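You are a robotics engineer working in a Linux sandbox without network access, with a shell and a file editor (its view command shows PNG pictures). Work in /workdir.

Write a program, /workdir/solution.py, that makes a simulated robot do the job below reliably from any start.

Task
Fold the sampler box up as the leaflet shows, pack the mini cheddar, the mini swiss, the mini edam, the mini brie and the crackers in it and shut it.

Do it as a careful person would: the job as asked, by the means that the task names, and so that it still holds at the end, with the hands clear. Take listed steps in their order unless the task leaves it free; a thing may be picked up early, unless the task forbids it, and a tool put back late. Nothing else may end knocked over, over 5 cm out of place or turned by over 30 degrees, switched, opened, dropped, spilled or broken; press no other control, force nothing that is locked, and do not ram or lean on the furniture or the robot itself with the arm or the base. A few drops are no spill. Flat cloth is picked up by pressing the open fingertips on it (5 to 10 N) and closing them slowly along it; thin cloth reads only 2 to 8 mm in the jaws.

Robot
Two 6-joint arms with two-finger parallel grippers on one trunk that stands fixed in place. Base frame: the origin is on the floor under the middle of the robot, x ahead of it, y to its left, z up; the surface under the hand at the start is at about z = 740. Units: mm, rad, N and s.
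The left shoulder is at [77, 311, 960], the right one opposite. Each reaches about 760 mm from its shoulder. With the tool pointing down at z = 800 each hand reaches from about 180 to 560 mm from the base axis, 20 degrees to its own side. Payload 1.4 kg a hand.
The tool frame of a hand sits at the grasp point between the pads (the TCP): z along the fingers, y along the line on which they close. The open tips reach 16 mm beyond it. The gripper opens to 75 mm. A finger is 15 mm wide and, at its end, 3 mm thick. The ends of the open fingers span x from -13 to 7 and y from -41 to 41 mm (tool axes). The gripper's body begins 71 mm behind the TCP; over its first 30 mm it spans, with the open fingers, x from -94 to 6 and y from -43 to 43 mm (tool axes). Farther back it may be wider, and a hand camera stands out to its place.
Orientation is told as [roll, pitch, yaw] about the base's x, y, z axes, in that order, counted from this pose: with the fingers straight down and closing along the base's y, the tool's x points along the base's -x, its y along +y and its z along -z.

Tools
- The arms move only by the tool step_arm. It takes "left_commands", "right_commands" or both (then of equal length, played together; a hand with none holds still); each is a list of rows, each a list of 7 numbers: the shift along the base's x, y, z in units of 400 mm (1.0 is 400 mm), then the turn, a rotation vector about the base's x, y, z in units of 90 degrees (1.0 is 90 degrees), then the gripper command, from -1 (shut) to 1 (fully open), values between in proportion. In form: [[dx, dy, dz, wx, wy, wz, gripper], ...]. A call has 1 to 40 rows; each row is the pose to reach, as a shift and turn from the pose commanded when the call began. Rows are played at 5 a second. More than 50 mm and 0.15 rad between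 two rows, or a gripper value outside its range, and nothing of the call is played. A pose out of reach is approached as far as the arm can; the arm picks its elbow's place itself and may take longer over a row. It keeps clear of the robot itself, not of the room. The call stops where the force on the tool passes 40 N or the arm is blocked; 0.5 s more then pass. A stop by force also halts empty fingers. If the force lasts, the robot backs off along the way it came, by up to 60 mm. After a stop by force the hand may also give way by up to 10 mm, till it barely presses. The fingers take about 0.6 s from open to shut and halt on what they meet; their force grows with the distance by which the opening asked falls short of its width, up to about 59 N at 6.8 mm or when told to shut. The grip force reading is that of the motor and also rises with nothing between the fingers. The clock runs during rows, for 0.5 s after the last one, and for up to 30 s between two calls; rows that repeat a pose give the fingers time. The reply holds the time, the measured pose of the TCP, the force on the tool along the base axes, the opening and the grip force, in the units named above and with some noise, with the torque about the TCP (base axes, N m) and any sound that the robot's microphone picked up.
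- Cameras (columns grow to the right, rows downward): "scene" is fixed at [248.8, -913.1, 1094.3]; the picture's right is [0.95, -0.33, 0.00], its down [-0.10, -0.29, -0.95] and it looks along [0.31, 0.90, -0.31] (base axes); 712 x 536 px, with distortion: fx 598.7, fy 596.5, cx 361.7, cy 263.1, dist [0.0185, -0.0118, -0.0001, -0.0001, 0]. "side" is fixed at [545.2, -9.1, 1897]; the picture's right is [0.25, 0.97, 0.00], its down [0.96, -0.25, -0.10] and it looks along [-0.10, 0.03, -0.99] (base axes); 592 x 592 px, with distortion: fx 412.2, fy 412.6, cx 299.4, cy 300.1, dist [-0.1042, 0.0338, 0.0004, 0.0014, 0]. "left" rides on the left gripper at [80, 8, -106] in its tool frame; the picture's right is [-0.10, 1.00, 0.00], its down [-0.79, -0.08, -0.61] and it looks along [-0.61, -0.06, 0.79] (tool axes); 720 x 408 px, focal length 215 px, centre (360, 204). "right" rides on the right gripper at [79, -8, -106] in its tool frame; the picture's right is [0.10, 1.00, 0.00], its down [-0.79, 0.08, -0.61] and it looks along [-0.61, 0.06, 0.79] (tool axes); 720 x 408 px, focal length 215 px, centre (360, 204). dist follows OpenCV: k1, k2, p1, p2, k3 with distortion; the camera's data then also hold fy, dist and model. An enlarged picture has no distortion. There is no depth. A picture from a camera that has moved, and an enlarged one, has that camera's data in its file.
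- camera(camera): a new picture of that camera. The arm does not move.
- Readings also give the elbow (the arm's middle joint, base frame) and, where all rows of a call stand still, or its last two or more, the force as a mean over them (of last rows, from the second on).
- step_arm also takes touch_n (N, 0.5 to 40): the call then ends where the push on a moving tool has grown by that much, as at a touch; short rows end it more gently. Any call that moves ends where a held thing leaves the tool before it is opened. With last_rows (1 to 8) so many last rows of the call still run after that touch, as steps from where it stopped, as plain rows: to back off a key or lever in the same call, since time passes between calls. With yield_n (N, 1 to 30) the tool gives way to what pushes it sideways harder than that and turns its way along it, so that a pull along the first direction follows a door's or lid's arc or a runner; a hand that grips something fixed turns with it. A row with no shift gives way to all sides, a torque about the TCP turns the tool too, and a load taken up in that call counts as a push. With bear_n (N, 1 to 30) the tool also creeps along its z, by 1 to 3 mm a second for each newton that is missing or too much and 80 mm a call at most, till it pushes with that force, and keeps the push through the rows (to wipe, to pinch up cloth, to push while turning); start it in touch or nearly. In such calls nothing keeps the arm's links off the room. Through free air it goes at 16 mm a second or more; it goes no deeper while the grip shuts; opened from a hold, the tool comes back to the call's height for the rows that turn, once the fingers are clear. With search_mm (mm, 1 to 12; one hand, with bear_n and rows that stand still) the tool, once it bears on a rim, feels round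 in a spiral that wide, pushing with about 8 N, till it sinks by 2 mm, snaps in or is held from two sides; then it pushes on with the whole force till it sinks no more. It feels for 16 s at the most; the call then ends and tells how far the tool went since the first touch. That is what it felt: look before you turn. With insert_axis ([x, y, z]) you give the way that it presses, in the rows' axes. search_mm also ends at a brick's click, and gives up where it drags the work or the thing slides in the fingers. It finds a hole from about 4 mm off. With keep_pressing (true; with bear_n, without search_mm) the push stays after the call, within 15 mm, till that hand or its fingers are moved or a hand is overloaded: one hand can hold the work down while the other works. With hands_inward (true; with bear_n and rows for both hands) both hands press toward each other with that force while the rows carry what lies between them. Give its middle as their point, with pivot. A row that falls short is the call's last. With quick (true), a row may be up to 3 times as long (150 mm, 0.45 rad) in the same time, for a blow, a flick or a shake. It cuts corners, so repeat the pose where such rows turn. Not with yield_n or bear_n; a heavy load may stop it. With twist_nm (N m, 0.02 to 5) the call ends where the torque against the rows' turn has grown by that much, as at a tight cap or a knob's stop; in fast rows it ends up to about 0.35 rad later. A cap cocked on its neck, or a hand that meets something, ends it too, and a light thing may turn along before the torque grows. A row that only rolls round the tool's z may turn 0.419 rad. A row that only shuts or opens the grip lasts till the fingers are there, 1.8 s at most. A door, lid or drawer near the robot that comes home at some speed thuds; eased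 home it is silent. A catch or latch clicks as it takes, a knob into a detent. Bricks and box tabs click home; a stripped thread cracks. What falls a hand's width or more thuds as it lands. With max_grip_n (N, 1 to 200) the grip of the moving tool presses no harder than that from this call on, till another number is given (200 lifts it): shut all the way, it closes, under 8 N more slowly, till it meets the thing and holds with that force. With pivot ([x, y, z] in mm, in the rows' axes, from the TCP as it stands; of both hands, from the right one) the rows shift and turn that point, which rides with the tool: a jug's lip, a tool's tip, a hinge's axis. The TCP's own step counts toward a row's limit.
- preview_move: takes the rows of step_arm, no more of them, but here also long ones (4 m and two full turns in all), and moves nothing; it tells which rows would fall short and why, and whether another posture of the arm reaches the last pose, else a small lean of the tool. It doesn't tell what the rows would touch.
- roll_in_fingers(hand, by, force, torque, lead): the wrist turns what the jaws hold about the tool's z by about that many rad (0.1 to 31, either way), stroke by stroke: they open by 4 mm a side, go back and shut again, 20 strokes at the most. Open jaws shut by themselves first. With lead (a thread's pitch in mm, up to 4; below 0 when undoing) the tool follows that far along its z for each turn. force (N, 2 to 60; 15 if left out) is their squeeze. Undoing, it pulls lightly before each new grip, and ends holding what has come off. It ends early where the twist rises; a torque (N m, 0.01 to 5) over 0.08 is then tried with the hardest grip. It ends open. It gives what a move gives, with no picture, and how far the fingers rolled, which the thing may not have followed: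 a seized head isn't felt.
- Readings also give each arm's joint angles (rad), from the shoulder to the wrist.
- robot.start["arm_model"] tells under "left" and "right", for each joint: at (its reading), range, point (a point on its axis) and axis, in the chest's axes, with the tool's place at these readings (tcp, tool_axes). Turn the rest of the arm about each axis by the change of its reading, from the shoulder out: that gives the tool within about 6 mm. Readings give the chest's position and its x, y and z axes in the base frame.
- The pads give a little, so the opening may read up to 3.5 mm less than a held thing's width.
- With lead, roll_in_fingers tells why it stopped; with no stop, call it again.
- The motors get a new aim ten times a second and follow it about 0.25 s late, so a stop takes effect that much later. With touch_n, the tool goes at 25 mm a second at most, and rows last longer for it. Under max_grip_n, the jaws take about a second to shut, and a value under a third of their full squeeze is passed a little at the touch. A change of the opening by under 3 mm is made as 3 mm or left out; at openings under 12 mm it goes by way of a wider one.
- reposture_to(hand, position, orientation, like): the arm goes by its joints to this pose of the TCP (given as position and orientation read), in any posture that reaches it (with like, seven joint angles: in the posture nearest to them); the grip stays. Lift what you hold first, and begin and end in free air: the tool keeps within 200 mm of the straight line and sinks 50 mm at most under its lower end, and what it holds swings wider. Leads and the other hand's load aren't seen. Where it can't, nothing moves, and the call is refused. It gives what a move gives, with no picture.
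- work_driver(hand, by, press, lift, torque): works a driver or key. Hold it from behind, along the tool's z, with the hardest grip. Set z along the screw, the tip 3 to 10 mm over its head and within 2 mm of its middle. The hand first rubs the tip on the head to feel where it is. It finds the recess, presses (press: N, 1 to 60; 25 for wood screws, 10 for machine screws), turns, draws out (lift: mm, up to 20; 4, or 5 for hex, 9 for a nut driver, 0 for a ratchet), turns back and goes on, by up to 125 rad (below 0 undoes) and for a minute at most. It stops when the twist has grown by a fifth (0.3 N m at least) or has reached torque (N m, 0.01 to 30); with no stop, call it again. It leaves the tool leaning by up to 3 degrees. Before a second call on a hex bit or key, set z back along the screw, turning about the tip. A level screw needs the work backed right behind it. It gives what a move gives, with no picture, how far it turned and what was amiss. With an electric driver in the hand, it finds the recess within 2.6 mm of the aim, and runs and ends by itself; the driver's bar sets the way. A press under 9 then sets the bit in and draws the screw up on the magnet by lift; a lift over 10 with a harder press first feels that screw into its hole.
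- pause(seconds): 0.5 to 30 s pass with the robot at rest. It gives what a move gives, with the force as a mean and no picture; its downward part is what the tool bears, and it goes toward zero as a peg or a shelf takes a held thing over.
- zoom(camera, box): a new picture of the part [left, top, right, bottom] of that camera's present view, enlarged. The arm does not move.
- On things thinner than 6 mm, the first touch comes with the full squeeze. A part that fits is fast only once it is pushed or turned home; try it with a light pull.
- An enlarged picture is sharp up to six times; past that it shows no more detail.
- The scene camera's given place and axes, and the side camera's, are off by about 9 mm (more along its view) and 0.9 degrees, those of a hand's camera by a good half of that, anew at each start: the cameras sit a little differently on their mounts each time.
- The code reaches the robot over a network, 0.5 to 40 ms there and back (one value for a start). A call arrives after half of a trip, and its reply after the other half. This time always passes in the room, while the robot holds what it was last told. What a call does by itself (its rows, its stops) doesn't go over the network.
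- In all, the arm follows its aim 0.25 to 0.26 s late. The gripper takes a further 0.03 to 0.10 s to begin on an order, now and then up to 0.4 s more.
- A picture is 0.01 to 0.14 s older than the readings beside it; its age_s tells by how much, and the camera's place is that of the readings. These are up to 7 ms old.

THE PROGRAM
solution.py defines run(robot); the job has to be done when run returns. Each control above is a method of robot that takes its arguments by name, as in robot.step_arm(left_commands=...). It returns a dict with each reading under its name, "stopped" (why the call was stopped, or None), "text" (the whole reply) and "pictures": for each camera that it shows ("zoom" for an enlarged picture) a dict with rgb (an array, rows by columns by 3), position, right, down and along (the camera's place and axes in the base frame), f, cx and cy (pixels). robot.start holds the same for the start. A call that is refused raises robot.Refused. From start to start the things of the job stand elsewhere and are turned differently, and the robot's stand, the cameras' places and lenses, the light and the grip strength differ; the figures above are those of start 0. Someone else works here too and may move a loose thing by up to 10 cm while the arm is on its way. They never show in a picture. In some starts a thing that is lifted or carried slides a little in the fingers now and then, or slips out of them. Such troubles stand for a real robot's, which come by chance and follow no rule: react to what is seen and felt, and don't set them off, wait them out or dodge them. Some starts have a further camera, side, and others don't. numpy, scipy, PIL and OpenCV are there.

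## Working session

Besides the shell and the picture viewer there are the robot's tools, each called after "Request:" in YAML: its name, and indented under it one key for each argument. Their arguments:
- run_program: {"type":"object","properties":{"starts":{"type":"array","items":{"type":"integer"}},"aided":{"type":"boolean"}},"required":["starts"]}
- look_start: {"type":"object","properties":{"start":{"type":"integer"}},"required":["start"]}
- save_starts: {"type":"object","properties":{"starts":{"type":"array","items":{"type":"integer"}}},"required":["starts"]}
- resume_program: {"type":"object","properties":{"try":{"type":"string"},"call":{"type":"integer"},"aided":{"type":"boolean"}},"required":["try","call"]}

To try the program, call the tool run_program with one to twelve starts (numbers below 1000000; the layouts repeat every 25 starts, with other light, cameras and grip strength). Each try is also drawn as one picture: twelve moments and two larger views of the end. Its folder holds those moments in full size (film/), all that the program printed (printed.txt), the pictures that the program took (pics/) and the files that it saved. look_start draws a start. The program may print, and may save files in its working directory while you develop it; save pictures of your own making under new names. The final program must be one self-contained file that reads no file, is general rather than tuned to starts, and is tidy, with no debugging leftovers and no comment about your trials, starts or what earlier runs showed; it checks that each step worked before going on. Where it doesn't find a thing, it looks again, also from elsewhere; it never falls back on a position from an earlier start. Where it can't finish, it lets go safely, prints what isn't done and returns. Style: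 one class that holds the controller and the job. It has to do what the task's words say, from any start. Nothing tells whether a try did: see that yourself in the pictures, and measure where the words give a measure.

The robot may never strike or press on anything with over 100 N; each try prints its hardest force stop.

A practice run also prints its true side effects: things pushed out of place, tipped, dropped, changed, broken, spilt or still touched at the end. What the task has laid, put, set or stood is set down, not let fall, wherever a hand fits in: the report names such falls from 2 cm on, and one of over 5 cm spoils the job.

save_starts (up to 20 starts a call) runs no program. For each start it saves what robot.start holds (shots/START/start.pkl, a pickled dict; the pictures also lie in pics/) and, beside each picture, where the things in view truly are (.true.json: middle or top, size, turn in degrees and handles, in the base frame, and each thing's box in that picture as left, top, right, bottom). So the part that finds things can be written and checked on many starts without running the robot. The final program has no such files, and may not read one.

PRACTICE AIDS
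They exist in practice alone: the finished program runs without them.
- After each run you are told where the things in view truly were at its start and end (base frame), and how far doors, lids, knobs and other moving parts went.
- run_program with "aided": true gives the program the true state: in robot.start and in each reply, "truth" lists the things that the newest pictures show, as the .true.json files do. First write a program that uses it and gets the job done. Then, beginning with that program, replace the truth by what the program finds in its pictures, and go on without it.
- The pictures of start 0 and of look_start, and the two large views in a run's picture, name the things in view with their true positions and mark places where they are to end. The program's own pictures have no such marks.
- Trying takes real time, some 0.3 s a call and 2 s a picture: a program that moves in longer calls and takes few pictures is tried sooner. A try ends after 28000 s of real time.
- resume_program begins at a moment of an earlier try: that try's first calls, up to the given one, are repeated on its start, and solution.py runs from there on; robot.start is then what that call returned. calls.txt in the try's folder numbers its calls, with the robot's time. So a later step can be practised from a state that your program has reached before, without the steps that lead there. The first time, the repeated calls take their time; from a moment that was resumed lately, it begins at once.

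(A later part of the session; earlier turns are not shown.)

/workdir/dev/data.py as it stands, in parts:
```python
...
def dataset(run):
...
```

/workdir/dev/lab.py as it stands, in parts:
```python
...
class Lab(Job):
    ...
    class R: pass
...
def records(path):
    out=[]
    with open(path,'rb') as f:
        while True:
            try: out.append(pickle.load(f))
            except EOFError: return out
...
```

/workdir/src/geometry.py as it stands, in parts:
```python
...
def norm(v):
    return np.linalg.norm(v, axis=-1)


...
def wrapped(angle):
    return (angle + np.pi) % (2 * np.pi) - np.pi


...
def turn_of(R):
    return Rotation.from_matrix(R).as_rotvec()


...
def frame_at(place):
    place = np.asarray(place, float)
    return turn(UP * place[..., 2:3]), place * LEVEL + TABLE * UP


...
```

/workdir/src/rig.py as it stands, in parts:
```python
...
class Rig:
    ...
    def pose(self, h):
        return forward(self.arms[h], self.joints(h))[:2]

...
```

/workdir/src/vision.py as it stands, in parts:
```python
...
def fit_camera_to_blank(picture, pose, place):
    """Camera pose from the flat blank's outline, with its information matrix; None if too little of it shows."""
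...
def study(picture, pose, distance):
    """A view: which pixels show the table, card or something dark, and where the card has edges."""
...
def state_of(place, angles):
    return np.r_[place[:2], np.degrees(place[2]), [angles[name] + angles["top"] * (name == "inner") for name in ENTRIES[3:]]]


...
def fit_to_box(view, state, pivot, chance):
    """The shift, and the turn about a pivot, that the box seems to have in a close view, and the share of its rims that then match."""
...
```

```bash
cd /workdir/dev; cat > gp.py <<'E'
import sys; sys.path.insert(0,'/workdir/dev')
from lab import *
run,h,a,b=sys.argv[1],sys.argv[2],int(sys.argv[3]),int(sys.argv[4])
for m in records(f'/workdir/runs/{run}/moves.pkl'):
    if a<=m['n']<=b:
        x=m[h]; p,R=x['pose']; print(m['n'],'t %.1f'%m['t'],p+15*R[:,2]-TABLE*UP,'z',R[:,2]*100,'F',x['F'],'gap %.1f grip %.1f'%(x['gap'],x['grip']))
E
python gp.py 092_start17 left 210 224; python gp.py 092_start17 left 246 262; python gp.py 092_start0 right 196 222; grep -n "pause" ../runs/092_start17/calls.txt | head; ls ../runs/092_start17/*.jpg; cat ../runs/092_start17/printed.txt | head
```

```text
210 t 173.1 [413.1 385.8  30.3] z [  -0.9    0.2 -100. ] F [ 1.7 -0.3  0.4] gap 62.9 grip 0.0
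212 t 174.1 [420.4 385.1  37.3] z [   0.3   -0.9 -100. ] F [-0.9 -1.   0.1] gap 62.9 grip 0.0
214 t 175.0 [416.1 386.1  32.3] z [  -0.3    0.1 -100. ] F [ 1.3  0.  -0.8] gap 62.9 grip 0.0
216 t 176.6 [417.3 385.3   2.6] z [   0.7   -0.1 -100. ] F [ 0.1 -0.1  1.5] gap 62.9 grip 0.1
218 t 178.4 [416.7 385.9   5.5] z [  -0.3    0.2 -100. ] F [-2.5 -0.7  0.3] gap 46.1 grip 5.4
220 t 180.0 [415.3 384.9  68.5] z [  -0.6   -0.9 -100. ] F [ 1.   1.1 -2.5] gap 35.0 grip 0.1
247 t 195.8 [435.8 397.4  35.1] z [   1.     0.6 -100. ] F [-1.4 -0.6 -0.6] gap 62.9 grip 0.0
249 t 196.8 [428.7 394.9  31.4] z [  -0.8   -0.4 -100. ] F [ 1.5  0.1 -0.7] gap 62.9 grip 0.1
251 t 197.8 [432.2 395.4  33.1] z [   0.1   -0.2 -100. ] F [-1.8 -0.2  0. ] gap 62.9 grip 0.0
253 t 199.2 [433.8 396.5   4.6] z [   1.     0.2 -100. ] F [-0.7  0.6  0.6] gap 62.9 grip 0.0
255 t 201.0 [430.2 395.6   5.4] z [  -0.6   -0.2 -100. ] F [-1.3  0.   3. ] gap 45.4 grip 7.3
257 t 202.4 [432.1 395.7  65.4] z [  -0.5   -0.3 -100. ] F [ 0.6  0.4 -1.8] gap 45.4 grip 7.4
259 t 205.5 [465.6 460.8  87.6] z [ -4.7   2.8 -99.8] F [0.3 1.2 1. ] gap 18.0 grip 0.0
196 t 172.2 [ 353.1 -410.3   33. ] z [   0.5   -0.4 -100. ] F [-1.4  1.9  0.3] gap 63.0 grip 0.0
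198 t 173.2 [ 350.5 -406.3   32.2] z [  -0.3    0.3 -100. ] F [1.2 0.7 0.1] gap 63.0 grip 0.0
200 t 174.2 [ 353. -410.   33.] z [   0.4   -0.2 -100. ] F [-1.5  0.3  0. ] gap 63.0 grip 0.0
202 t 175.2 [ 351.1 -409.4   33. ] z [  -0.1   -0.  -100. ] F [ 1.6 -0.1 -1.5] gap 63.0 grip 0.2
204 t 176.6 [ 351.3 -409.1    3.8] z [   0.6   -0.2 -100. ] F [ 0.4 -0.2  1. ] gap 63.0 grip 0.0
206 t 178.9 [ 354.2 -411.     6.5] z [  -0.   -1. -100.] F [-2.   0.6  0.8] gap 46.8 grip 7.4
208 t 180.1 [ 356.9 -410.5   68.6] z [   1.7   -0.7 -100. ] F [-0.2  0.4 -1.4] gap 46.8 grip 7.6
210 t 183.9 [ 393.1 -470.7   61.3] z [  -0.5    0.  -100. ] F [-2.5  1.   0.2] gap 46.8 grip 6.8
212 t 185.1 [ 388.4 -460.    28.4] z [  -1.5    1.  -100. ] F [-0.8  0.5  1.1] gap 46.8 grip 7.6
214 t 186.1 [ 393.8 -461.5   32.1] z [   0.2   -0.5 -100. ] F [ 2.1 -2.  -1.5] gap 46.8 grip 7.6
216 t 187.1 [ 393.5 -462.8   33.5] z [   0.4   -0.5 -100. ] F [ 1.7 -0.6 -1.9] gap 46.8 grip 7.2
218 t 188.1 [ 393.4 -461.6   33.5] z [   0.3    0.3 -100. ] F [-1.6  0.2 -0.1] gap 46.8 grip 7.4
220 t 189.1 [ 392.5 -464.1   34.3] z [  -0.1   -1.2 -100. ] F [-0.9  0.3  0.3] gap 46.8 grip 7.8
222 t 190.4 [ 393.2 -461.6    4.9] z [   0.4    0.5 -100. ] F [-0.3 -0.5  4.3] gap 46.8 grip 7.7
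../runs/092_start17/sb220.jpg
../runs/092_start17/sb259.jpg
../runs/092_start17/sb392.jpg
Setback: stopped in row 4 (left hand): the held thing left the tool; the commanded pose is now the measured one
Setback: stopped in row 8 (left hand): the held thing left the tool; the commanded pose is now the measured one
Setback: stopped in row 10 (right hand): the force on the tool passed its limit at 40 N (the readings are from after the stop); the commanded pose is now the measured one
```

```bash
cd /workdir; cat src/vision.py | sed -n 130,483p
```

```text
    rows, j = np.arange(len(score)), np.clip(score.argmax(1), 1, len(offsets) - 2)
    before, here, after = value[rows, j - 1], value[rows, j], value[rows, j + 1]
    shift = 0.5 * (before - after) / np.minimum(before - 2 * here + after, -1e-6)
    return offsets[j] + (offsets[1] - offsets[0]) * np.clip(shift, -1, 1), score[rows, j]


def linearise(function, steps):
    value = function(np.zeros(len(steps)))
    return value, np.array([(function(e * h) - value) / h for e, h in zip(np.eye(len(steps)), steps)]).T


def study(picture, pose, distance):
    """A view: which pixels show the table, card or something dark, and where the card has edges."""
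    red, green, blue = np.moveaxis(cv2.GaussianBlur(picture["rgb"].astype(np.float32), (0, 0), 0.8), 2, 0)
    total = red + green + blue + 10
    warm, sallow = (red - green) / total, (green - blue) / total
    table = ramp(warm, -0.035, -0.065) * ramp(sallow, 0.01, 0.03)
    card = ramp(warm, 0.012, 0.03) * ramp(warm, 0.17, 0.13) * ramp(sallow, 0.02, 0.04) * ramp(sallow, 0.19, 0.15)
    view = SimpleNamespace(picture=picture, pose=pose, total=total, warm=warm, sallow=sallow, table=table, card=card,
                           pale=ramp(np.hypot(warm, sallow), 0.06, 0.04) * ramp(total, 170, 230), edges={})
    slopes = np.array([[cv2.Sobel(layer, cv2.CV_32F, 1 - axis, axis) / 8 for axis in (0, 1)] for layer in (np.log(total), 4 * warm)])
    scale = float(np.clip(picture["f"] / distance, 0.4, 2.0))
    gx, gy = slopes.transpose(1, 0, 2, 3) / np.sqrt((slopes ** 2).sum((0, 1)) + (0.035 / max(scale, 1)) ** 2)
    near_card = cv2.dilate(card, np.ones((7, 7), np.uint8))
    tensor = np.dstack([(gx * gx).sum(0), (gx * gy).sum(0), (gy * gy).sum(0)]).astype(np.float32) * near_card[..., None]
    known = np.minimum(card + table, 1)
    for blur in (3.0, 0.8):
        view.edges[blur] = cv2.GaussianBlur(np.dstack([tensor * max(1, blur / 1.5), known]), (0, 0), blur * scale)
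    return view


def probe(view, image, points):
    """The image's values where points of shape (m, n, 3) show, and nought outside the picture."""
    uv = project(view.picture, view.pose, points)
    values = sample(image, uv)
    return (values.T * in_view(view.picture, view.pose, points, uv=uv).T).T


def locate_furniture(views, place, cell=4.0):
    """The table's lowest and highest corner, and the place (x, y, yaw) of the middle of the leaflet's foot."""
    xs, ys = np.arange(60, 1100, cell), np.arange(-900, 900, cell)
    ground = np.stack(np.broadcast_arrays(xs[:, None], ys[None], TABLE), -1)
    green, pale = (np.max([probe(view, getattr(view, n), ground) for view in views], 0) for n in ("table", "pale"))
    half, best = int(260 / cell), (-np.inf, None)
    votes = cv2.copyMakeBorder(np.where(green > 0.5, 1, -pale).astype(np.float32), half, half, half, half, cv2.BORDER_CONSTANT, value=0)
    offsets = np.stack(np.meshgrid(*[np.arange(-half, half + 1) * cell] * 2, indexing="ij"), -1)
    for yaw in rad(np.arange(-45, 46, 1.5)):
        behind, along = np.moveaxis(offsets @ turn(UP * yaw)[:2, :2], -1, 0)
        inside = (behind > 0) & (abs(along) < LEAFLET.width / 2)
        kernel = np.where(inside, -1.0 * (behind < 40), (abs(behind) < 30) & (abs(along) < LEAFLET.width / 2 + 40))
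        score = cv2.matchTemplate(votes, kernel.astype(np.float32), cv2.TM_CCORR) / np.abs(kernel).sum() - (xs < place[0])[:, None]
        i, j = np.unravel_index(score.argmax(), score.shape)
        best = max(best, (score[i, j], np.array([xs[i], ys[j], yaw])), key=lambda b: b[0])
    steep = [view for view in views if view.pose[1][2] - TABLE > 2 * (place[0] - 150 - view.pose[1][0])] or views
    top = np.max([probe(view, view.table * (view.total > 0.6 * np.median(view.total[view.table > 0.5])), ground) for view in steep], 0)
    rows, columns = (np.flatnonzero(counts > 0.25 * counts.max()) for counts in (top.sum(1), green.sum(0)))
    return np.array([[xs[rows[0]] - cell / 2, ys[columns[0]]], [xs[rows[-1]], ys[columns[-1]]]]), best[1] if best[0] > 0.5 else None


# ------------------------------------------------------------------ following the box
# A state is (x, y, yaw, crease angles) in mm and degrees. The wall's top is too narrow to be seen by itself,
# so the inner wall's entry stands for the sum of the two.


def scattered(count):
    """Points that fill the unit square evenly."""
    return (0.5 + np.arange(count)[:, None] * [0.7549, 0.5698]) % 1


def panel_marks(name, step=7.0):
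    """Points on a panel's rims, the rims' directions, points that fill the panel, and the area that each of those stands for."""
    outline, rims = PANELS[name].outline, []
    for a, b in zip(outline, np.roll(outline, -1, 0)):
        along, count = unit(b - a), int(norm(b - a) / step + 0.5)
        for i in range(count):
            p = a + (b - a) * (i + 0.5) / count
            beyond = (float(p[0] + 0.6 * along[1]), float(p[1] - 0.6 * along[0]))
            creased = any(cv2.pointPolygonTest(other.outline, beyond, False) > 0 for other in PANELS.values())
            rims += [[*p, z * CARD / 2, *along, 0] for z in ((-1,) if creased else (-1, 1))]
    spacing, low, size = 4.5 + 0.04 * np.ptp(outline, axis=0).min(), outline.min(0), np.ptp(outline, axis=0)
    spots = low + size * scattered(size.prod() // spacing ** 2)
    faces = [[x, y, 0] for x, y in spots if cv2.pointPolygonTest(outline, (x, y), False) > 0]
    return SimpleNamespace(rims=np.array(rims, np.float32), faces=np.array(faces, np.float32), area=spacing ** 2)


MARKS = {name: panel_marks(name) for name in PANELS}
BOUNDS = np.array([[panel.outline.min(0) + 1, panel.outline.max(0) - 1] for panel in PANELS.values()])
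ENTRIES = ["x", "y", "yaw", *(name for name in CREASES if name != "top")]
RANGES = {**dict.fromkeys(EARS, (-60, 126, 3)), **dict.fromkeys((*SIDES, *WINGS, "flap"), (0, 126, 3)),
          "front": (0, 100, 5), "inner": (0, 181, 7.5), "back": (0, 96, 4.5), "lid": (-4, 96, 4)}


def state_of(place, angles):
    return np.r_[place[:2], np.degrees(place[2]), [angles[name] + angles["top"] * (name == "inner") for name in ENTRIES[3:]]]


def meaning(state):
    """The place and the crease angles of a state, or of several."""
    angles = dict(zip(ENTRIES[3:], state.T[3:]))
    top = np.interp(angles["inner"], [0, 22, 60, 130, 180], [0, 3, 50, 58, 80])
    return state[..., :3] * [1, 1, rad(1)], {**angles, "top": top, "inner": angles["inner"] - top}


def frames_of(states):
    place, angles = meaning(states)
    frames = panel_frames(place, {name: a[:, None] for name, a in angles.items()})
    return {name: (R.astype(np.float32), t[:, None].astype(np.float32)) for name, (R, t) in frames.items()}


def outline_of(name, frame):
    return frame[1] + np.pad(PANELS[name].outline, ((0, 0), (0, 1))) @ np.swapaxes(frame[0], -1, -2)


def silhouette(view, frames):
    """The pixels that the panels cover."""
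    mask = np.zeros(view.card.shape, np.uint8)
    for name, frame in frames.items():
        cv2.fillPoly(mask, [np.clip(project(view.picture, view.pose, outline_of(name, frame)), -9000, 9000).astype(np.int32)], 1)
    return mask


def cover_score(views, images, frames, names, stride=1):
    """For each state, the sum of the views' images over what the named panels cover."""
    score = 0
    for name in names:
        (R, t), marks = frames[name], MARKS[name]
        points = marks.faces[::stride] @ R.transpose(0, 2, 1) + t
        for view, image in zip(views, images):
            facing = np.abs(dot(unit(points.mean(1) - view.pose[1]), R[..., 2]))[:, 0]
            score = score + probe(view, image, points).sum(1) * (facing + 0.05) * marks.area * stride / 60
    return score


def rims_of(frames, names, stride=1):
    """For each state, points on the named panels' rims and the rims' directions."""
    return [np.concatenate([MARKS[name].rims[::stride, i:i + 3] @ frames[name][0].transpose(0, 2, 1) + (i == 0) * frames[name][1]
                            for name in names], 1) for i in (0, 3)]


def in_sight(views, frames, points):
    """For each view, which of the points no panel hides."""
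    axes, origins = (np.stack(part, 1) for part in zip(*frames.values()))
    local = (points[:, None] - origins) @ axes
    for view in views:
        eye = (view.pose[1].astype(np.float32) - origins) @ axes
        share = local[..., 2] / (local[..., 2] - eye[..., 2] + 1e-6)
        hidden = (share > 6e-4) & (share < 1)
        for i in (0, 1):
            spot = local[..., i] + share * (eye[..., i] - local[..., i])
            hidden &= (spot > BOUNDS[:, 0, i, None]) & (spot < BOUNDS[:, 1, i, None])
        yield ~hidden.any(1)


def rim_score(views, blur, frames, names, stride=1):
    """For each state, how well edges in the pictures follow the named panels' rims."""
    points, directions = rims_of(frames, names, stride)
    return stride * sum((rim_match(view, view.edges[blur], points, directions) * shown).sum(1)
                        for view, shown in zip(views, in_sight(views, frames, points)))


def rim_match(view, edges, points, directions):
    """How well an edge in the picture follows each piece of a rim."""
    uv = project(view.picture, view.pose, points)
    along = project(view.picture, view.pose, points + directions) - uv
    length = norm(along) + 1e-6
    (tx, ty), (xx, xy, yy, known) = np.moveaxis(along, -1, 0) / length, np.moveaxis(sample(edges, uv), -1, 0)
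    across = ty * ty * xx - 2 * tx * ty * xy + tx * tx * yy
    weight = np.minimum(length * norm(points - view.pose[1]) / view.picture["f"], 1) * in_view(view.picture, view.pose, points, uv=uv)
    return weight * (1.3 * across - 0.3 * (xx + yy) - 0.1 * known)


def scan(state, choices, rate, pull=0.0):
    """The best state among all combinations of the choices ({entry: values}); pull is the cost of a change."""
    states = np.tile(state, (1 + np.prod([len(values) for values in choices.values()]), 1))
    states[1:, [ENTRIES.index(name) for name in choices]] = list(product(*choices.values()))
    frames = frames_of(states)
    sunk = sum(np.maximum(TABLE - 2 - outline_of(name, frame)[..., 2].min(-1), 0) for name, frame in frames.items() if name not in EARS)
    bent = np.minimum(np.abs(states[:, 3:]), 2).sum(1)
    return states[(rate(frames) - pull * np.sqrt(np.abs(states - state)).sum(1) - 5 * sunk - 2 * bent).argmax()]


def around(state, count, **steps):
    choices = {name: state[ENTRIES.index(name)] + step * np.arange(-count, count + 1) for name, step in steps.items()}
    return {name: np.unique(values.clip(*RANGES[name][:2])) if name in RANGES else values for name, values in choices.items()}


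def find_place(views, state, steps):
    """The state with the box's place searched for, in the steps from far to near."""
    images = [view.card - view.table for view in views]
    for step in steps:
        rate = partial(cover_score, views, images, stride=8) if step > 5 else partial(rim_score, views, 3.0 if step > 1 else 0.8, stride=5)
        state = scan(state, around(state, 2, x=step, y=step, yaw=step / 4), partial(rate, names=PANELS), 0.1)
    return state


def find_angles(views, state, names):
    """The state with the named creases, the first of which carries the others, searched for over their whole range."""
    moving, stride = subtree(names[0]), 2 * len(names) - 1
    others = {name: frame for name, frame in panel_frames(*meaning(state)).items() if name not in moving}
    images = [view.card * (1.3 - silhouette(view, others)) - 0.3 - 0.7 * view.table for view in views]

    def rate(frames):
        return cover_score(views, images, frames, moving, stride) + rim_score(views, 3.0, frames, moving, stride)

    return scan(state, {name: np.arange(*RANGES[name]) for name in names}, rate, 1.0)


def correct_aim(view, state, reach=rad(0.6)):
    """Shift the picture of a camera whose aim is a little off so that it fits the box."""
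    def shifted(shift):
        return changed(view, picture={**view.picture, "cx": view.picture["cx"] + shift[0], "cy": view.picture["cy"] + shift[1]})

    frames = frames_of(state[None])
    for blur, step in ((3.0, reach / 2), (0.8, reach / 6)):
        shifts = view.picture["f"] * step * np.array(list(product(range(-2, 3), repeat=2)))
        view.picture = max(map(shifted, shifts), key=lambda other: rim_score([other], blur, frames, PANELS, 3)[0]).picture


def fit_to_box(view, state, pivot, chance):
    """The shift, and the turn about a pivot, that the box seems to have in a close view, and the share of its rims that then match."""
    frames = frames_of(state[None])
    points, directions = rims_of(frames, PANELS)
    shown = next(in_sight([view], frames, points)) & in_view(view.picture, view.pose, points) & (norm(points - pivot) < 330)
    points, directions = points[shown] - pivot, directions[shown]
    if len(points) < 40:
        return np.zeros(3), np.zeros(3), 1.0
    weights, scales = 1 / (0.5 + norm(points) / 200), np.r_[3, 3, 3, rad([0.8] * 3)]
    mean, cloud = np.zeros(6), np.eye(6)
    for blur in [3.0] * 5 + [0.8] * 9:
        trials = chance.multivariate_normal(mean, cloud, 120)
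        axes = turn(trials[:, 3:] * scales[3:]).transpose(0, 2, 1)
        match = rim_match(view, view.edges[blur], points @ axes + (pivot + trials[:, :3] * scales[:3])[:, None], directions @ axes)
        best = np.argsort(0.7 * (trials ** 2).sum(1) - match @ weights)[:24]
        cloud = 0.3 * cloud + 0.7 * (trials[best] - mean).T @ (trials[best] - mean) / len(best)
        mean = trials[best].mean(0)
    return *np.split(mean * scales, 2), match[best].mean()


def track_box(views, state):
    """The box's state, from a guess; the views with loose aim are corrected on the way."""
    for steps in ((30, 15, 8, 4, 2), (4, 2)):
        state = find_place(views, state, steps)
        for names in (*zip(SIDES), ("front", "inner"), ("back", "lid"), *zip((*EARS, *WINGS, "flap"))):
            state = find_angles(views, state, names)
    for blur, step in ((3.0, 2.0), (0.8, 0.8)):
        for view in views:
            if view.loose:
                correct_aim(view, state, rad(0.3 * step))
        state = find_place(views, state, [0.6 * step])
        for levers in ({"front": 1, "inner": 0.5}, {"back": 1.5, "lid": 1.2}, *({name: 0.8} for name in (*SIDES, *EARS, *WINGS, "flap"))):
            rate = partial(rim_score, views, blur, names=subtree(next(iter(levers))), stride=2 * len(levers) - 1)
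            state = scan(state, around(state, 5, **{name: step / lever for name, lever in levers.items()}), rate, 0.2)
    return state


# ------------------------------------------------------------------ finding the goods


def item_marks(item, spacing=4.0):
    """Points that fill an item's top and sides, and for each the normal times the share of the top's area that it stands for."""
    outline, marks = item.outline.astype(np.float32), []
    for a, b in zip(outline, np.roll(outline, -1, 0)):
        count = int(norm(b - a) * ITEM_HEIGHT / spacing ** 2)
        marks += [[*(a + u * (b - a)), v * ITEM_HEIGHT, *(unit(b - a)[::-1] * [1, -1]), 0] for u, v in scattered(count)]
    spots = outline.min(0) + np.ptp(outline, axis=0) * scattered(np.ptp(outline, axis=0).prod() // spacing ** 2)
    top = [[x, y, ITEM_HEIGHT, 0, 0, 1] for x, y in spots if cv2.pointPolygonTest(outline, (x, y), False) > 0]
    marks = np.array(marks + top, np.float32)
    return marks[:, :3], marks[:, 3:] / len(top)


ITEM_MARKS = {name: item_marks(item) for name, item in ITEMS.items()}


def hidden_by(view, balls, blocks):
    """The pixels that balls and blocks cover."""
    mask = np.zeros(view.card.shape, np.uint8)
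    for centre, radius in zip(*balls):
        depth = (centre - view.pose[1]) @ view.pose[0][:, 2]
        if depth > 3 * radius:
            cv2.circle(mask, project(view.picture, view.pose, centre).astype(int).tolist(), int(view.picture["f"] * radius / depth), 1, -1)
    for axes, middle, half in blocks:
        corners = project(view.picture, view.pose, middle + np.array(list(product((-1, 1), repeat=3))) * half @ axes.T)
        cv2.fillConvexPoly(mask, cv2.convexHull(np.clip(corners, -9000, 9000).astype(np.int32)), 1)
    return mask


def item_evidence(view, frames, hidden):
    """For each item, how much each pixel speaks for it: its own colours do, and those of the table and the box's floor against."""
    warm, sallow, total = view.warm, view.sallow, view.total
    golden, lemon = ramp(sallow, 0.11, 0.14), ramp(sallow - 1.9 * warm, -0.02, 0.02)
    own = {"crackers": ramp(sallow, -0.06, -0.09), "edam": ramp(warm, 0.11, 0.16) * ramp(sallow, 0.035, 0.015),
           "brie": ramp(sallow, -0.005, -0.02) * ramp(sallow, -0.08, -0.06) * ramp(total, 280, 360) * ramp(warm, 0.03, 0),
           "swiss": golden * lemon, "cheddar": golden * (1 - lemon)}
    card = cv2.dilate(silhouette(view, frames), np.ones((5, 5), np.uint8)) * ramp(np.hypot(warm - 0.065, sallow - 0.088), 0.06, 0.04)
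    walls = silhouette(view, {name: frame for name, frame in frames.items() if frame[0][2, 2] < 0.97 or frame[1][2] > TABLE + 9})
    lit = np.maximum(ramp(total, 150, 240), ramp(np.hypot(warm, sallow), 0.06, 0.1) * ramp(total, 40, 70))
    thing = 0.6 * lit * (1 - view.table) * (1 - card) * (1 - hidden) - 0.8 * (view.table + card * (1 - walls))
    colours = sum(own.values())
    alike = {"swiss": own["cheddar"], "cheddar": own["swiss"], "crackers": own["brie"] + golden}
    return {name: (thing + 0.6 * (1 - hidden) * (2 * mine - colours + 0.7 * alike.get(name, 0))).astype(np.float32) for name, mine in own.items()}


def item_score(views, name, places, stride=1):
    """For each place, the evidence within the item's outline, summed over the views."""
    (axes, origin), (points, normals) = frame_at(places), ITEM_MARKS[name]
    axes, origin = axes.astype(np.float32).transpose(0, 2, 1), origin.astype(np.float32)[:, None]
    points, normals = points[::stride] @ axes + origin, normals[::stride] @ axes
    return stride * sum(view.weight * (probe(view, view.goods[name], points) * np.maximum(dot(normals, unit(view.pose[1] - origin))[..., 0], 0)).sum(1)
                        for view in views)


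def clutter(views, name, place):
    """How much of the same evidence there is round about a place."""
    ring = frame_at(place)[1] + turn(np.linspace(0, 2 * np.pi, 40)[:, None] * UP)[None] @ vec(70, 0, ITEM_HEIGHT / 2)
    return sum(view.weight * np.maximum(probe(view, view.goods[name], ring), 0).mean() for view in views)


def fit_item(views, name, place):
    """The best place of an item near a guess, and its score."""
    for step, turns, stride in ((6, range(-180, 180, 15), 5), (3, range(-12, 13, 4), 2), (1, range(-4, 5, 2), 1)):
        shifts = step * np.arange(-2, 3)
        places = place + np.array(list(product(shifts, shifts, rad(turns))))
        scores = item_score(views, name, places, stride)
        place = places[scores.argmax()]
    return place, scores.max() - 2 * clutter(views, name, place)


def item_peaks(views, name, low, high, count=2, cell=6.0):
    """The likeliest spots for an item between two corners."""
    xs, ys = (np.arange(a, b, cell) for a, b in zip(low, high))
    ground = np.stack(np.broadcast_arrays(xs[:, None], ys[None], TABLE + 0.75 * ITEM_HEIGHT), -1)
    votes = sum(view.weight * np.maximum(probe(view, view.goods[name], ground), -0.3) for view in views).astype(np.float32)
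    votes = cv2.blur(votes, (7, 7)) - 1.5 * cv2.blur(np.maximum(votes, 0), (25, 25))
    for _ in range(count):
        i, j = np.unravel_index(votes.argmax(), votes.shape)
        cv2.circle(votes, (int(j), int(i)), int(45 / cell), -9.0, -1)
        yield np.array([xs[i], ys[j], 0.0])


def locate_items(views, known, table):
    """Place and score of each item; no two can be at one place."""
    choices = []
    for name in ITEMS:
        fits = [fit_item(views, name, guess) for guess in ([known[name]] if name in known else [])]
        for guess in item_peaks(views, name, table[0] + 15, table[1] - 15):
            if all(norm(guess[:2] - place[:2]) > 15 for place, _ in fits):
                fits.append(fit_item(views, name, guess))
        choices.append([(place, score + 0.25 * (name in known and i == 0)) for i, (place, score) in enumerate(fits)] + [(None, 0.0)])

    def worth(fits):
        places = [place[:2] for place, _ in fits if place is not None]
        return sum(score for _, score in fits) - 9 * sum(norm(a - b) < 28 for a, b in combinations(places, 2))

    return dict(zip(ITEMS, max(product(*choices), key=worth)))
```

View /workdir/runs/092_start17/sb220.jpg

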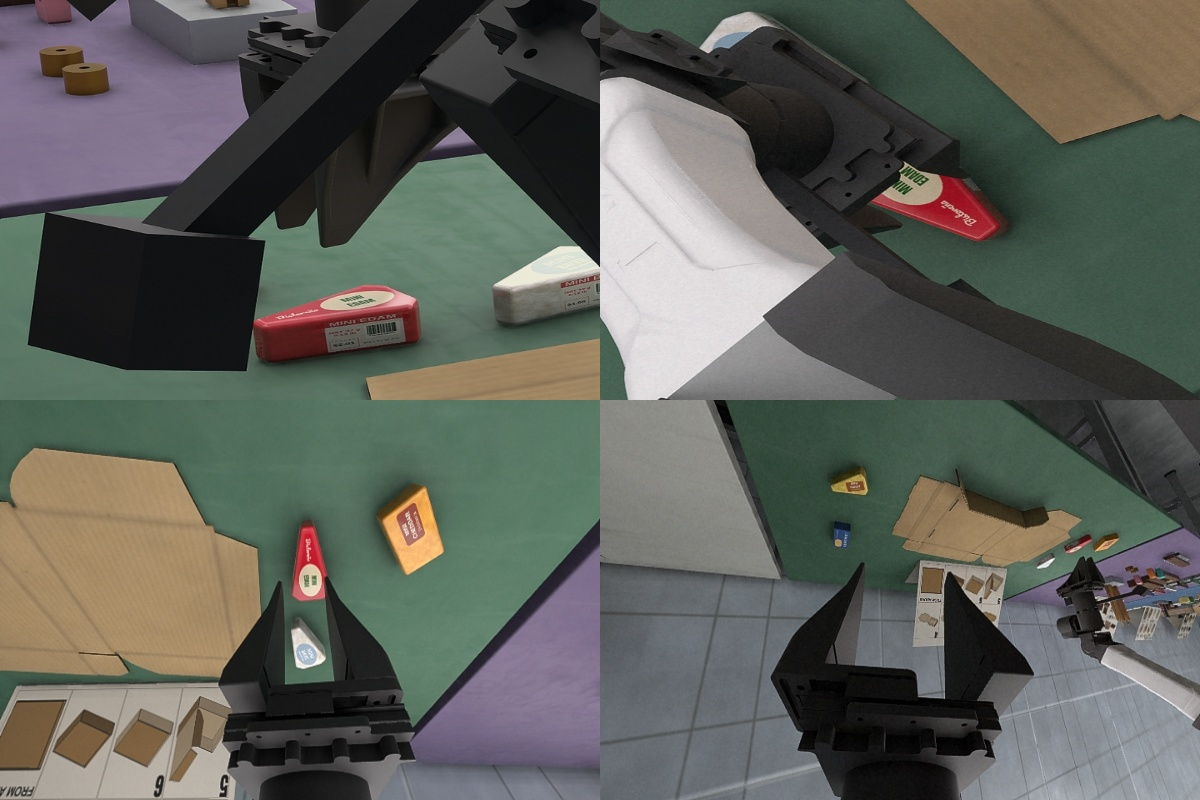

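```bash
cd /workdir; grep -h -B1 -A1 "left tool\|left the tool" runs/090_start*/log.txt | cut -c1-200 | head -40; grep -h "move the\|pack the" runs/090_start*/log.txt | cut -c1-120 | awk '{print $5,$7,$8}' | sed 's/pla=[^]]*]//' | sort | uniq -c | sort -k2 | head -40
```

```text
@260 t=227 move the swiss 4.6 r5.8 pla=[_366_-399___-2],gri=[1_0] | r5.2 pla=[_374_-496____1],gri=[1_0]
   SETBACK 287 Setback('stopped in row 4 (right hand): the force on the tool passed its limit at 40 N (the readings are from  ['attempt', 'carry', 'set_down', 'follow', 'play'] [279 STOP row 4 (right 
   -> (475,111,171) swiss off 7 
--
@1866 t=1358 raise the lid 4.7 r3.0 fli=1,pit=0,alo=270 | l4.2 spo=[50__0],hea=96,pit=0
   -> (426,98,180) lid=8  [1899 STOP row 4 (right hand): the held thing left the tool; the commanded pose is now the meas]
@1922 t=1399 raise the lid 4.5 r2.0 fli=1,pit=0,alo=300 | l3.7 spo=[0_0],hea=24,pit=0
--
@180 t=152 move the edam 4.5 l4.8 pla=[370_284___3],gri=[-1__0] | l4.7 pla=[412_414__-1],gri=[-1__0]
   SETBACK 219 Setback('stopped in row 4 (left hand): the held thing left the tool; the commanded pose is now the measured on ['attempt', 'attempt', 'carry', 'follow', 'play'] [203 STOP row 4 (left ha
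   -> (371,-18,199) 
--
@1067 t=773 roll the front wall 3.9 l2.8 alo=0,fli=1,lea=45,pit=0 | r2.3 spo=[_0_60],hea=96,pit=30
   -> (426,90,179) off [-0. -3.  0.] front=90 top=77 inner=102 s-=90 fe-=90  [1124 STOP row 1 (left hand): the held thing left the tool; the commanded pose is now the measu] [1130 STOP row 1 (left han
@1157 t=834 press the tabs home 4.8 l2.6 alo=0,fli=1,ske=0
--
@842 t=663 fold the back ear+ 2.9 r1.4 lea=20,pit=0,fli=1,ske=0 | l4.3 spo=[__0_-20],hea=336,pit=30
   -> (449,19,179) s+=64 be+=97  [settle 3] [905 STOP row 5 (right hand): the held thing left the tool; the commanded pose is now the meas]
@920 t=717 move the cheddar 4.3 l4.3 pla=[360_328___2],gri=[-1__0] | l2.4 pla=[535_455___2],gri=[-1__0]
--
@1345 t=1013 roll the front wall 3.7 l2.0 alo=-25,fli=1,lea=45,pit=0 | r2.0 spo=[_0_60],hea=144,pit=30
   SETBACK 1422 Setback('the hand is held off its way') ['advance', 'attempt', 'attempt', 'roll', 'follow'] [1404 STOP row 2 (left hand): the held thing left the tool; the commanded pose is now the me
   -> (413,90,177) top=55 inner=34 s-=90  [1426 STOP row 2 (left hand): the held thing left the tool; the commanded pose is now the measu]
@1441 t=1077 roll the front wall 3.4 l2.6 alo=0,fli=1,lea=40,pit=0 | r2.0 spo=[_0_60],hea=120,pit=30
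   -> (414,89,177) front=90 top=80 inner=99 s+=89 fe+=90 fe-=90  [1498 STOP row 2 (left hand): the held thing left the tool; the commanded pose is now the measu] [1514 heard: click, click]
@1527 t=1137 lift the wing- 2.8 r2.6 alo=289,fli=1,pit=0
      1 brie l2.0 ,gri=[__1_-15]
      1 brie l4.5 ,gri=[-1__0]
      1 cheddar l4.3 ,gri=[-1__0]
      1 cheddar l5.5 ,gri=[-1__0]
      1 crackers r3.1 ,gri=[-1__0]
      1 crackers r3.9 ,gri=[-1__0]
      1 edam l4.8 ,gri=[-1__0]
      1 edam l5.0 ,gri=[-1__0]
      1 swiss r4.2 ,gri=[1_0]
      1 swiss r5.6 ,gri=[1_0]
      1 swiss r5.8 ,gri=[1_0]
```

```bash
cd /workdir/dev; sed -n 1,129p ../src/vision.py; cat > cf.py <<'E'
import sys; sys.path.insert(0,'/workdir/dev')
from lab import *
for d in sorted(glob.glob(f'/workdir/runs/{sys.argv[1]}*')):
    for r in records(d+'/obs.pkl'):
        if r['kind']=='confirm':
            box=r['truth'][0] if r['truth'] else None
            e='' if box is None else np.r_[box[:2]-r['place'][:2],np.degrees(wrapped(box[2]-r['place'][2]))]
            print(d[-7:],r['shots'][-1]['n'],r['h'][0],r['item'],'d',r['d'],'spin',np.degrees(r['spin']),'true-place',e)
E
python cf.py 092
```

```text
from geometry import *

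# ------------------------------------------------------------------ pictures


def camera_of(picture):
    return nearest_rotation(np.array([picture[k] for k in ("right", "down", "along")]).T), np.array(picture["position"])


def project(picture, pose, points):
    d = (points - pose[1]) @ pose[0]
    x, y = d[..., 0] / np.maximum(d[..., 2], 1.0), d[..., 1] / np.maximum(d[..., 2], 1.0)
    if "dist" in picture:
        k1, k2, p1, p2, k3 = picture["dist"]
        r = np.minimum(x * x + y * y, 1.5)
        gain = 1 + r * (k1 + r * (k2 + r * k3))
        x, y = x * gain + 2 * p1 * x * y + p2 * (r + 2 * x * x), y * gain + p1 * (r + 2 * y * y) + 2 * p2 * x * y
    return np.stack([picture["cx"] + picture["f"] * x, picture["cy"] + picture.get("fy", picture["f"]) * y], -1)


def in_view(picture, pose, points, border=3, uv=None):
    uv = project(picture, pose, points) if uv is None else uv
    height, width = picture["rgb"].shape[:2]
    return (((points - pose[1]) @ pose[0][:, 2] > 30) & (uv > border).all(-1)
            & (uv[..., 0] < width - border) & (uv[..., 1] < height - border))


def sample(image, uv):
    uv = uv.astype(np.float32) - np.float32(0.5)
    return cv2.remap(image, uv[..., 0], uv[..., 1], cv2.INTER_LINEAR, borderMode=cv2.BORDER_REPLICATE)


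def colour_masks(picture):
    """Pixels that have the colour of card, and pixels that have the colour of the table."""
    smooth = cv2.GaussianBlur(picture["rgb"].astype(np.float32), (0, 0), 1.0)
    red, green, blue = np.moveaxis(smooth, 2, 0)
    total = red + green + blue + 10
    card = ((red - green) / total > 0.03) & ((green - blue) / total > 0.015) & (total > 110) & (blue / total > 0.17)
    return card.astype(np.float32), ((green - red) / total > 0.05).astype(np.float32) * (green > blue)


def flat_outline(step=5.0):
    points, directions = [], []
    for panel in PANELS.values():
        for a, b in zip(panel.outline, np.roll(panel.outline, -1, 0)):
            along, count = unit(b - a), int(np.linalg.norm(b - a) // step)
            for i in range(count):
                p = a + (b - a) * (i + 0.5) / count
                outside = (float(p[0] + 6 * along[1]), float(p[1] - 6 * along[0]))
                if all(cv2.pointPolygonTest(q.outline, outside, False) < 0 for q in PANELS.values()):
                    points.append([*p, CARD])
                    directions.append([*along, 0])
    return np.array(points), np.array(directions)


FLAT_POINTS, FLAT_DIRECTIONS = flat_outline()
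CARD_COLOUR = vec(170, 143, 106)


def locate_blank(views, near=None, cell=5.0):
    """Coarse place (x, y, yaw) of the flat blank from (picture, pose) pairs, with the share that matches."""
    xs, ys = np.arange(-150, 1100, cell), np.arange(-800, 800, cell)
    ground = np.stack(np.broadcast_arrays(xs[:, None], ys[None], TABLE + CARD), -1)
    votes = np.zeros(ground.shape[:2], np.float32)
    for picture, pose in views:
        card, table = colour_masks(picture)
        votes += sample(card - table, project(picture, pose, ground)) * in_view(picture, pose, ground)
    votes = np.clip(votes, -1, 1)
    half, best = int(430 / cell), (-np.inf, None)
    padded = cv2.copyMakeBorder(votes, half, half, half, half, cv2.BORDER_CONSTANT, value=0)
    for yaw in rad(np.arange(0, 360, 2.0)) if near is None else near[2] + rad(np.arange(-12, 13, 2.0)):
        shape = np.zeros((2 * half + 1,) * 2, np.uint8)
        for panel in PANELS.values():
            corners = (panel.outline @ turn(UP * yaw)[:2, :2].T / cell + half)[:, ::-1]
            cv2.fillPoly(shape, [np.round(corners * 16).astype(np.int32)], 1, shift=4)
        kernel = 2.0 * shape - cv2.dilate(shape, np.ones((13, 13), np.uint8))
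        score = cv2.matchTemplate(padded, kernel.astype(np.float32), cv2.TM_CCORR) / np.abs(kernel).sum()
        i, j = np.unravel_index(score.argmax(), score.shape)
        best = max(best, (score[i, j], (xs[i], ys[j], yaw)), key=lambda b: b[0])
    return np.array(best[1]), best[0]


def colour_gains(picture, pose, place):
    """Factors for red, green and blue that give the flat blank its usual colour."""
    axes, origin = frame_at(place)
    points = origin + CARD * UP + (scattered(400) * [160, 420] - [80, 90]) @ axes.T[:2]
    uv = project(picture, pose, points[None])
    shown = (sample(colour_masks(picture)[0], uv) > 0.5) & in_view(picture, pose, points[None])
    return CARD_COLOUR / np.median(sample(picture["rgb"], uv)[shown], 0) if shown.sum() > 30 else 1.0


def fit_camera_to_blank(picture, pose, place):
    """Camera pose from the flat blank's outline, with its information matrix; None if too little of it shows."""
    frame, origin = frame_at(place)
    points, directions = origin + FLAT_POINTS @ frame.T, FLAT_DIRECTIONS @ frame.T
    red = picture["rgb"][..., 0].astype(np.float32)
    card, table = colour_masks(picture)
    card = cv2.GaussianBlur(card, (0, 0), 1.0)
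    R, t = pose
    for span in (25, 16, 10, 6, 3, 2, 2):
        uv = project(picture, (R, t), points)
        normal = unit(project(picture, (R, t), points + directions / 2) - uv)[:, ::-1] * [-1, 1]
        step = 0.5 if span > 4 else 0.25
        offsets, k = np.arange(-span - 2, span + 2.01, step), int(0.75 / step)
        lines = uv[:, None] + normal[:, None] * offsets[:, None]
        profile = sample(card * 120 if span > 4 else red, lines)
        drop = np.pad(profile[:, :-2 * k] - profile[:, 2 * k:], ((0, 0), (k, k)))
        score = drop * sample(table, lines + 6 * normal[:, None]) * (sample(card, lines - 3 * normal[:, None]) > 0.5)
        found, strength = peaks(score * np.exp(-0.5 * (offsets / span) ** 2), drop, offsets)
        good = (strength > 8) & in_view(picture, (R, t), points)
        if good.sum() < 40:
            return None
        targets, sigma = (uv + normal * found[:, None])[good], max(0.3, span / 5)

        def misfit(x):
            seen = project(picture, (turn(x[3:]) @ R, t + x[:3]), points[good])
            return np.sum((seen - targets) * normal[good], 1)

        for _ in range(4):
            r, J = linearise(misfit, [0.1] * 3 + [1e-4] * 3)
            weight = 1 / (sigma ** 2 + r ** 2)
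            information = J.T @ (J * weight[:, None])
            x = -np.linalg.solve(information + np.diag([1 / 25] * 3 + [1e3] * 3), J.T @ (weight * r))
            R, t = turn(x[3:]) @ R, t + x[:3]
    return SimpleNamespace(R=R, t=t, information=information, count=good.sum()) if np.median(abs(r)) < 0.5 else None


def peaks(score, value, offsets):
    """For each row, the offset with the best score, refined on value, and that score."""
_start0 75 r None d [ 1.6 -2.2  1.6] spin [-0.3  0.5 -0. ] true-place [0.5 0.5 0.1]
_start0 114 r None d [-2.   0.3  0.1] spin [-0.5 -0.2 -0.4] true-place [1.  1.  0.1]
_start0 119 l None d [-0.9 -1.5  0.8] spin [0.5 0.  0.3] true-place [1.  1.  0.1]
_start0 192 r swiss d [0. 4. 0.] spin [0. 0. 0.] true-place [0.7 1.  0.7]
_start0 237 l cheddar d [-2.1 -0.9  0. ] spin [-0. -0. -2.] true-place [0.7 1.  0.7]
_start0 274 l None d [-1.   0.   0.2] spin [ 0.2 -0.1  0. ] true-place [0.7 1.  0.8]
_start0 307 l None d [ 0.7 -1.5 -0.9] spin [ 0.2  0.1 -0.3] true-place [-0.2  0.2  0. ]
_start0 350 r None d [ 0.4 -1.9  0.6] spin [-0.1 -0.2 -0.2] true-place [-0.2  0.2  0.4]
_start0 355 l None d [0.3 0.1 0.4] spin [ 0.3 -0.3 -0.2] true-place [-0.2  0.2  0.4]
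_start1 75 l None d [0.8 1.4 0.9] spin [-0.3  0.2 -0.1] true-place [0.  0.8 0.1]
_start1 118 l None d [-0.5  2.9 -0.1] spin [-0.2 -0.1  0. ] true-place [0.8 0.3 0.3]
_start1 161 r None d [ 0.4 -1.   0.1] spin [-0.1 -0.7 -0.4] true-place [-0.7  0.2  0.3]
_start1 166 l None d [ 0.5  3.  -2.3] spin [-0.  -0.3 -0. ] true-place [-0.7  0.2  0.3]
_start1 245 r crackers d [-0.1 -0.1  0. ] spin [0. 0. 4.] true-place [-0.2  0.8  0.4]
_start1 290 r swiss d [-1.  0.  0.] spin [0. 0. 0.] true-place [-0.2  0.8  0.4]
_start1 327 l None d [0.3 0.3 1.3] spin [0.2 0.1 0.2] true-place [-0.2  0.8  0.4]
_start1 368 l None d [-4.8  2.1 -1.4] spin [-0.  -0.   0.1] true-place [ 0.1 -0.7  0.4]
_start1 411 l None d [-2.2 -0.4  0.1] spin [ 0.2  0.1 -0.2] true-place [ 0.6  0.4 -0.3]
start16 75 r None d [ 2.8 -1.   0.4] spin [-0.6  0.2 -0.2] true-place [0.  1.  0.2]
start16 128 r None d [-0.3 -2.  -0.2] spin [-0.4 -0.1 -0. ] true-place [-0.5  0.5 -0.3]
start16 133 l None d [-0.8 -1.3  1.8] spin [-0.1  0.   0.2] true-place [-0.5  0.5 -0.3]
start16 204 l None d [ 1.1 -2.3 -2. ] spin [-0.1 -0.  -0.2] true-place [-0.   0.5 -0.2]
start16 243 l None d [-0.3 -3.2 -0.6] spin [-0.   0.1 -0.3] true-place [ 1.   2.3 -0.2]
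start16 302 l None d [-1.7  0.4  0.3] spin [-0.5 -0.  -0.2] true-place [ 0.5  1.7 -0.2]
start16 361 r None d [ 0.2 -2.7  0.4] spin [ 0.1 -0.6 -0.1] true-place [-0.5  1.7  0.1]
start16 366 l None d [-0.8  4.5  0.3] spin [-0.3 -0.4 -0. ] true-place [-0.5  1.7  0.1]
start17 75 r None d [ 0.3 -2.5 -0.2] spin [ 0.2  0.4 -0.2] true-place [0. 0. 0.]
start17 118 r None d [0.3 0.3 0.9] spin [-0.3 -0.5 -0.3] true-place [ 0.  -0.2  0. ]
start17 123 l None d [1.6 0.9 2.1] spin [0.1 0.  0.4] true-place [ 0.  -0.2  0. ]
start17 204 l edam d [ 0. -1.  0.] spin [0. 0. 0.] true-place [-0.2 -0.2 -0.4]
start17 243 l edam d [1. 0. 0.] spin [0. 0. 0.] true-place [-0.2 -0.2 -0.5]
start17 282 l None d [ 1.4 -0.6  0.9] spin [0.3 0.3 0.2] true-place [-0.2 -0.7 -0.5]
start17 325 r None d [-0.6 -5.1 -0.1] spin [ 0.3 -0.   0.1] true-place [ 0.4  0.5 -0.2]
start17 370 r None d [-1.8 -1.4  0.5] spin [ 0.5 -0.  -0.1] true-place [ 0.9 -1.   0.1]
start17 415 r None d [ 0.  -0.1  0.4] spin [ 0. -0. -0.] true-place [-0.1 -0.2 -0.5]
start17 420 l None d [-0.3 -1.4  0.4] spin [ 0.3 -0.1 -0.5] true-place [-0.1 -0.2 -0.5]
```

```bash
cd /workdir/dev; cat data.py; cat > cf2.py <<'E'
import sys; sys.path.insert(0,'/workdir/dev')
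from data import *
def load(d,s):
    f=[f for f in glob.glob(f"{d}/pics/{s['n']:03d}_*.png")][0]
    return {**s['meta'],'rgb':(cv2.imread(f)[...,::-1]*s['gains']).astype(np.float32)}
if __name__=='__main__':
  for d in sorted(glob.glob(f'/workdir/runs/{sys.argv[1]}*')):
    for r in records(d+'/obs.pkl'):
        if r['kind']=='confirm' and not r['item']:
            s=r['shots'][-1]; p=load(d,s); pose=s['pose']; tip=r['tip']
            v=study(p,pose,norm(pose[1]-frame_at(r['place'])[1]))
            o=np.array([np.r_[-a,-np.degrees(b),m] for a,b,m in (fit_to_box(v,state_of(r['place'],r['angles']),tip,np.random.default_rng(k)) for k in range(4))])
            ref=''
            if max(r['angles'].values())<13:
                f=fit_camera_to_blank(p,pose,r['place'])
                if f: D=f.R@pose[0].T; ref=np.r_[D@(tip-pose[1])+f.t-tip,np.degrees(turn_of(D))]
            print(d[-7:],s['n'],r['h'][0],o.mean(0)[:6],'m %.2f'%o[:,6].mean(),'sd',o.std(0)[:3],ref)
E
ls ../runs/092_start0/pics | head -5; python cf2.py 092
```

```text
"""Recorded observations with their pictures."""
from lab import *
import json,functools
@functools.lru_cache(None)
def dataset(run):
    d=glob.glob(f'/workdir/runs/{run}*')[0] if '/' not in run else run
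    fs=sorted(glob.glob(d+'/pics/*.json'),key=lambda f:int(os.path.basename(f).split('_')[0])); fs=[f for f in fs if 'true' not in f and not os.path.basename(f).startswith('000')]
    metas=[json.load(open(f)) for f in fs]; R=records(d+'/obs.pkl'); j=0
    for r in R:
        for s in r['shots']:
            m=s['meta']
            k=next((k for k in range(j,len(fs)) if all(np.allclose(metas[k][q],m[q],atol=.06) for q in('f','cx','cy','position')) and abs(metas[k].get('age_s',0)-m.get('age_s',0))<.0011),None)
            s['file']=None if k is None else fs[k][:-4]+'png'
            if k is not None: j=k+1
    return R
def pic(s): return {**s['meta'],'rgb':(cv2.imread(s['file'])[...,::-1]*s.get('gains',1.)).clip(0,255).astype(np.uint8)}
def sheet(ims,cols,w,path='m.png'):
    ims=[cv2.resize(i,(w,int(w*i.shape[0]/i.shape[1])),interpolation=cv2.INTER_AREA) for i in ims]; rows=[]
    for a in range(0,len(ims),cols):
        row=ims[a:a+cols]; h=max(i.shape[0] for i in row); row=[np.pad(i,((0,h-i.shape[0]),(0,0),(0,0))) for i in row]+[np.zeros((h,w,3),np.uint8)]*(cols-len(row)); rows.append(np.hstack(row))
    cv2.imwrite('/workdir/dev/'+path,np.vstack(rows)[...,::-1])
def wire(s,place,angles,colour=(255,0,255),im=None,items={}):
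    p=pic(s); im=p['rgb'] if im is None else im
    for n,(R,t) in panel_frames(place,angles).items():
        o=PANELS[n].outline; uv=project(p,s['pose'],t+np.c_[o,0*o[:,0]]@R.T)-.5
        cv2.polylines(im,[np.round(uv*16).astype(np.int32)],True,colour,1,cv2.LINE_AA,4)
    for n,pl in items.items():
        R,t=frame_at(pl); o=ITEMS[n].outline; uv=project(p,s['pose'],t+np.c_[o,0*o[:,0]+22]@R.T)-.5
        cv2.polylines(im,[np.round(uv*16).astype(np.int32)],True,colour,1,cv2.LINE_AA,4)
    return im
000_left.json
000_left.png
000_right.json
000_right.png
000_scene.jsonTraceback (most recent call last):
  File "/workdir/dev/cf2.py", line 10, in <module>
    s=r['shots'][-1]; p=load(d,s); pose=s['pose']; tip=r['tip']
                        ~~~~^^^^^
  File "/workdir/dev/cf2.py", line 4, in load
    f=[f for f in glob.glob(f"{d}/pics/{s['n']:03d}_*.png")][0]
      ~~~~~~~~~~~~~~~~~~~~~~~~~~~~~~~~~~~~~~~~~~~~~~~~~~~~~~^^^
IndexError: list index out of range
```

```bash
cd /workdir/dev; python - <<'E'
import re
s=open('cf2.py').read()
s=s.replace("for r in records(d+'/obs.pkl'):","for r in dataset(d):").replace("p=load(d,s)","p=pic(s)")
open('cf2.py','w').write(s)
E
python cf2.py 092
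```

```text
_start0 75 r [ 1.5 -2.3  1.5 -0.3  0.5 -0. ] m 0.51 sd [0. 0. 0.] [ 0.8 -2.   0.1 -0.2 -0.1 -0.2]
_start0 114 r [-1.9  0.2  0.1 -0.5 -0.2 -0.4] m 0.42 sd [0. 0. 0.] 
_start0 119 l [-1.  -1.5  0.8  0.5  0.   0.3] m 0.38 sd [0. 0. 0.] 
_start0 274 l [-1.   0.   0.2  0.2 -0.1  0.1] m 0.40 sd [0.  0.  0.1] 
_start0 307 l [ 0.7 -1.5 -1.   0.2  0.1 -0.3] m 0.37 sd [0. 0. 0.] 
_start0 350 r [ 0.5 -1.7  0.7 -0.1 -0.2 -0.2] m 0.32 sd [0.  0.1 0. ] 
_start0 355 l [ 0.4  0.1  0.2  0.3 -0.3 -0.2] m 0.41 sd [0.  0.1 0. ] 
_start1 75 l [ 0.8  1.4  0.9 -0.3  0.3 -0.1] m 0.42 sd [0.  0.  0.1] [-0.1 -0.   1.3 -0.2  0.2 -0.1]
_start1 118 l [-0.5  2.9 -0.  -0.2 -0.1  0. ] m 0.44 sd [0. 0. 0.] [-1.1  2.6  0.2 -0.2 -0.2 -0.2]
_start1 161 r [ 0.5 -1.1  0.1 -0.1 -0.7 -0.4] m 0.44 sd [0. 0. 0.] 
_start1 166 l [ 0.5  3.  -2.3 -0.1 -0.3 -0. ] m 0.38 sd [0.  0.1 0.1] 
_start1 327 l [0.3 0.3 1.3 0.2 0.1 0.2] m 0.43 sd [0. 0. 0.] 
_start1 368 l [-4.8  2.1 -1.3 -0.  -0.   0.1] m 0.34 sd [0.  0.  0.1] 
_start1 411 l [-2.2 -0.4  0.1  0.2  0.1 -0.2] m 0.40 sd [0.  0.1 0.1] 
start16 75 r [ 2.8 -1.   0.4 -0.6  0.2 -0.2] m 0.51 sd [0. 0. 0.] [ 1.6 -2.3 -0.1 -0.1 -0.  -0.3]
start16 128 r [-0.3 -2.  -0.2 -0.4 -0.1 -0. ] m 0.36 sd [0. 0. 0.] 
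start16 133 l [-0.6 -0.7  1.8 -0.1 -0.   0.1] m 0.34 sd [0.3 0.9 0.1] 
start16 204 l [ 1.5 -2.5 -2.5 -0.2 -0.1 -0.3] m 0.38 sd [0.7 0.2 0.9] 
start16 243 l [-0.3 -3.2 -0.6 -0.   0.1 -0.3] m 0.35 sd [0. 0. 0.] 
start16 302 l [-1.7  0.4  0.4 -0.6 -0.  -0.2] m 0.47 sd [0. 0. 0.] 
start16 361 r [ 0.3 -2.7  0.4  0.1 -0.6 -0.1] m 0.31 sd [0.  0.  0.1] 
start16 366 l [-0.7  4.5  0.3 -0.3 -0.4 -0. ] m 0.34 sd [0.  0.  0.1] 
start17 75 r [ 0.3 -2.5 -0.2  0.2  0.4 -0.2] m 0.47 sd [0. 0. 0.] [-0.3 -0.8 -0.3 -0.1  0.2  0. ]
start17 118 r [ 1.6 -2.  -0.   0.1 -0.3 -0.1] m 0.41 sd [1.3 2.3 1.1] 
start17 123 l [1.7 0.8 2.1 0.1 0.  0.4] m 0.46 sd [0.  0.  0.1] 
start17 282 l [ 1.4 -0.7  1.1  0.4  0.3  0.2] m 0.49 sd [0.1 0.  0. ] 
start17 325 r [-0.6 -5.1  0.1  0.3 -0.1  0.1] m 0.36 sd [0. 0. 0.] 
start17 370 r [-1.8 -1.4  0.5  0.5 -0.  -0.1] m 0.53 sd [0. 0. 0.] 
start17 415 r [ 0.  -0.1  0.4  0.  -0.  -0. ] m 0.45 sd [0. 0. 0.] 
start17 420 l [-0.3 -1.3  0.4  0.3 -0.1 -0.5] m 0.47 sd [0.  0.  0.1] 
```

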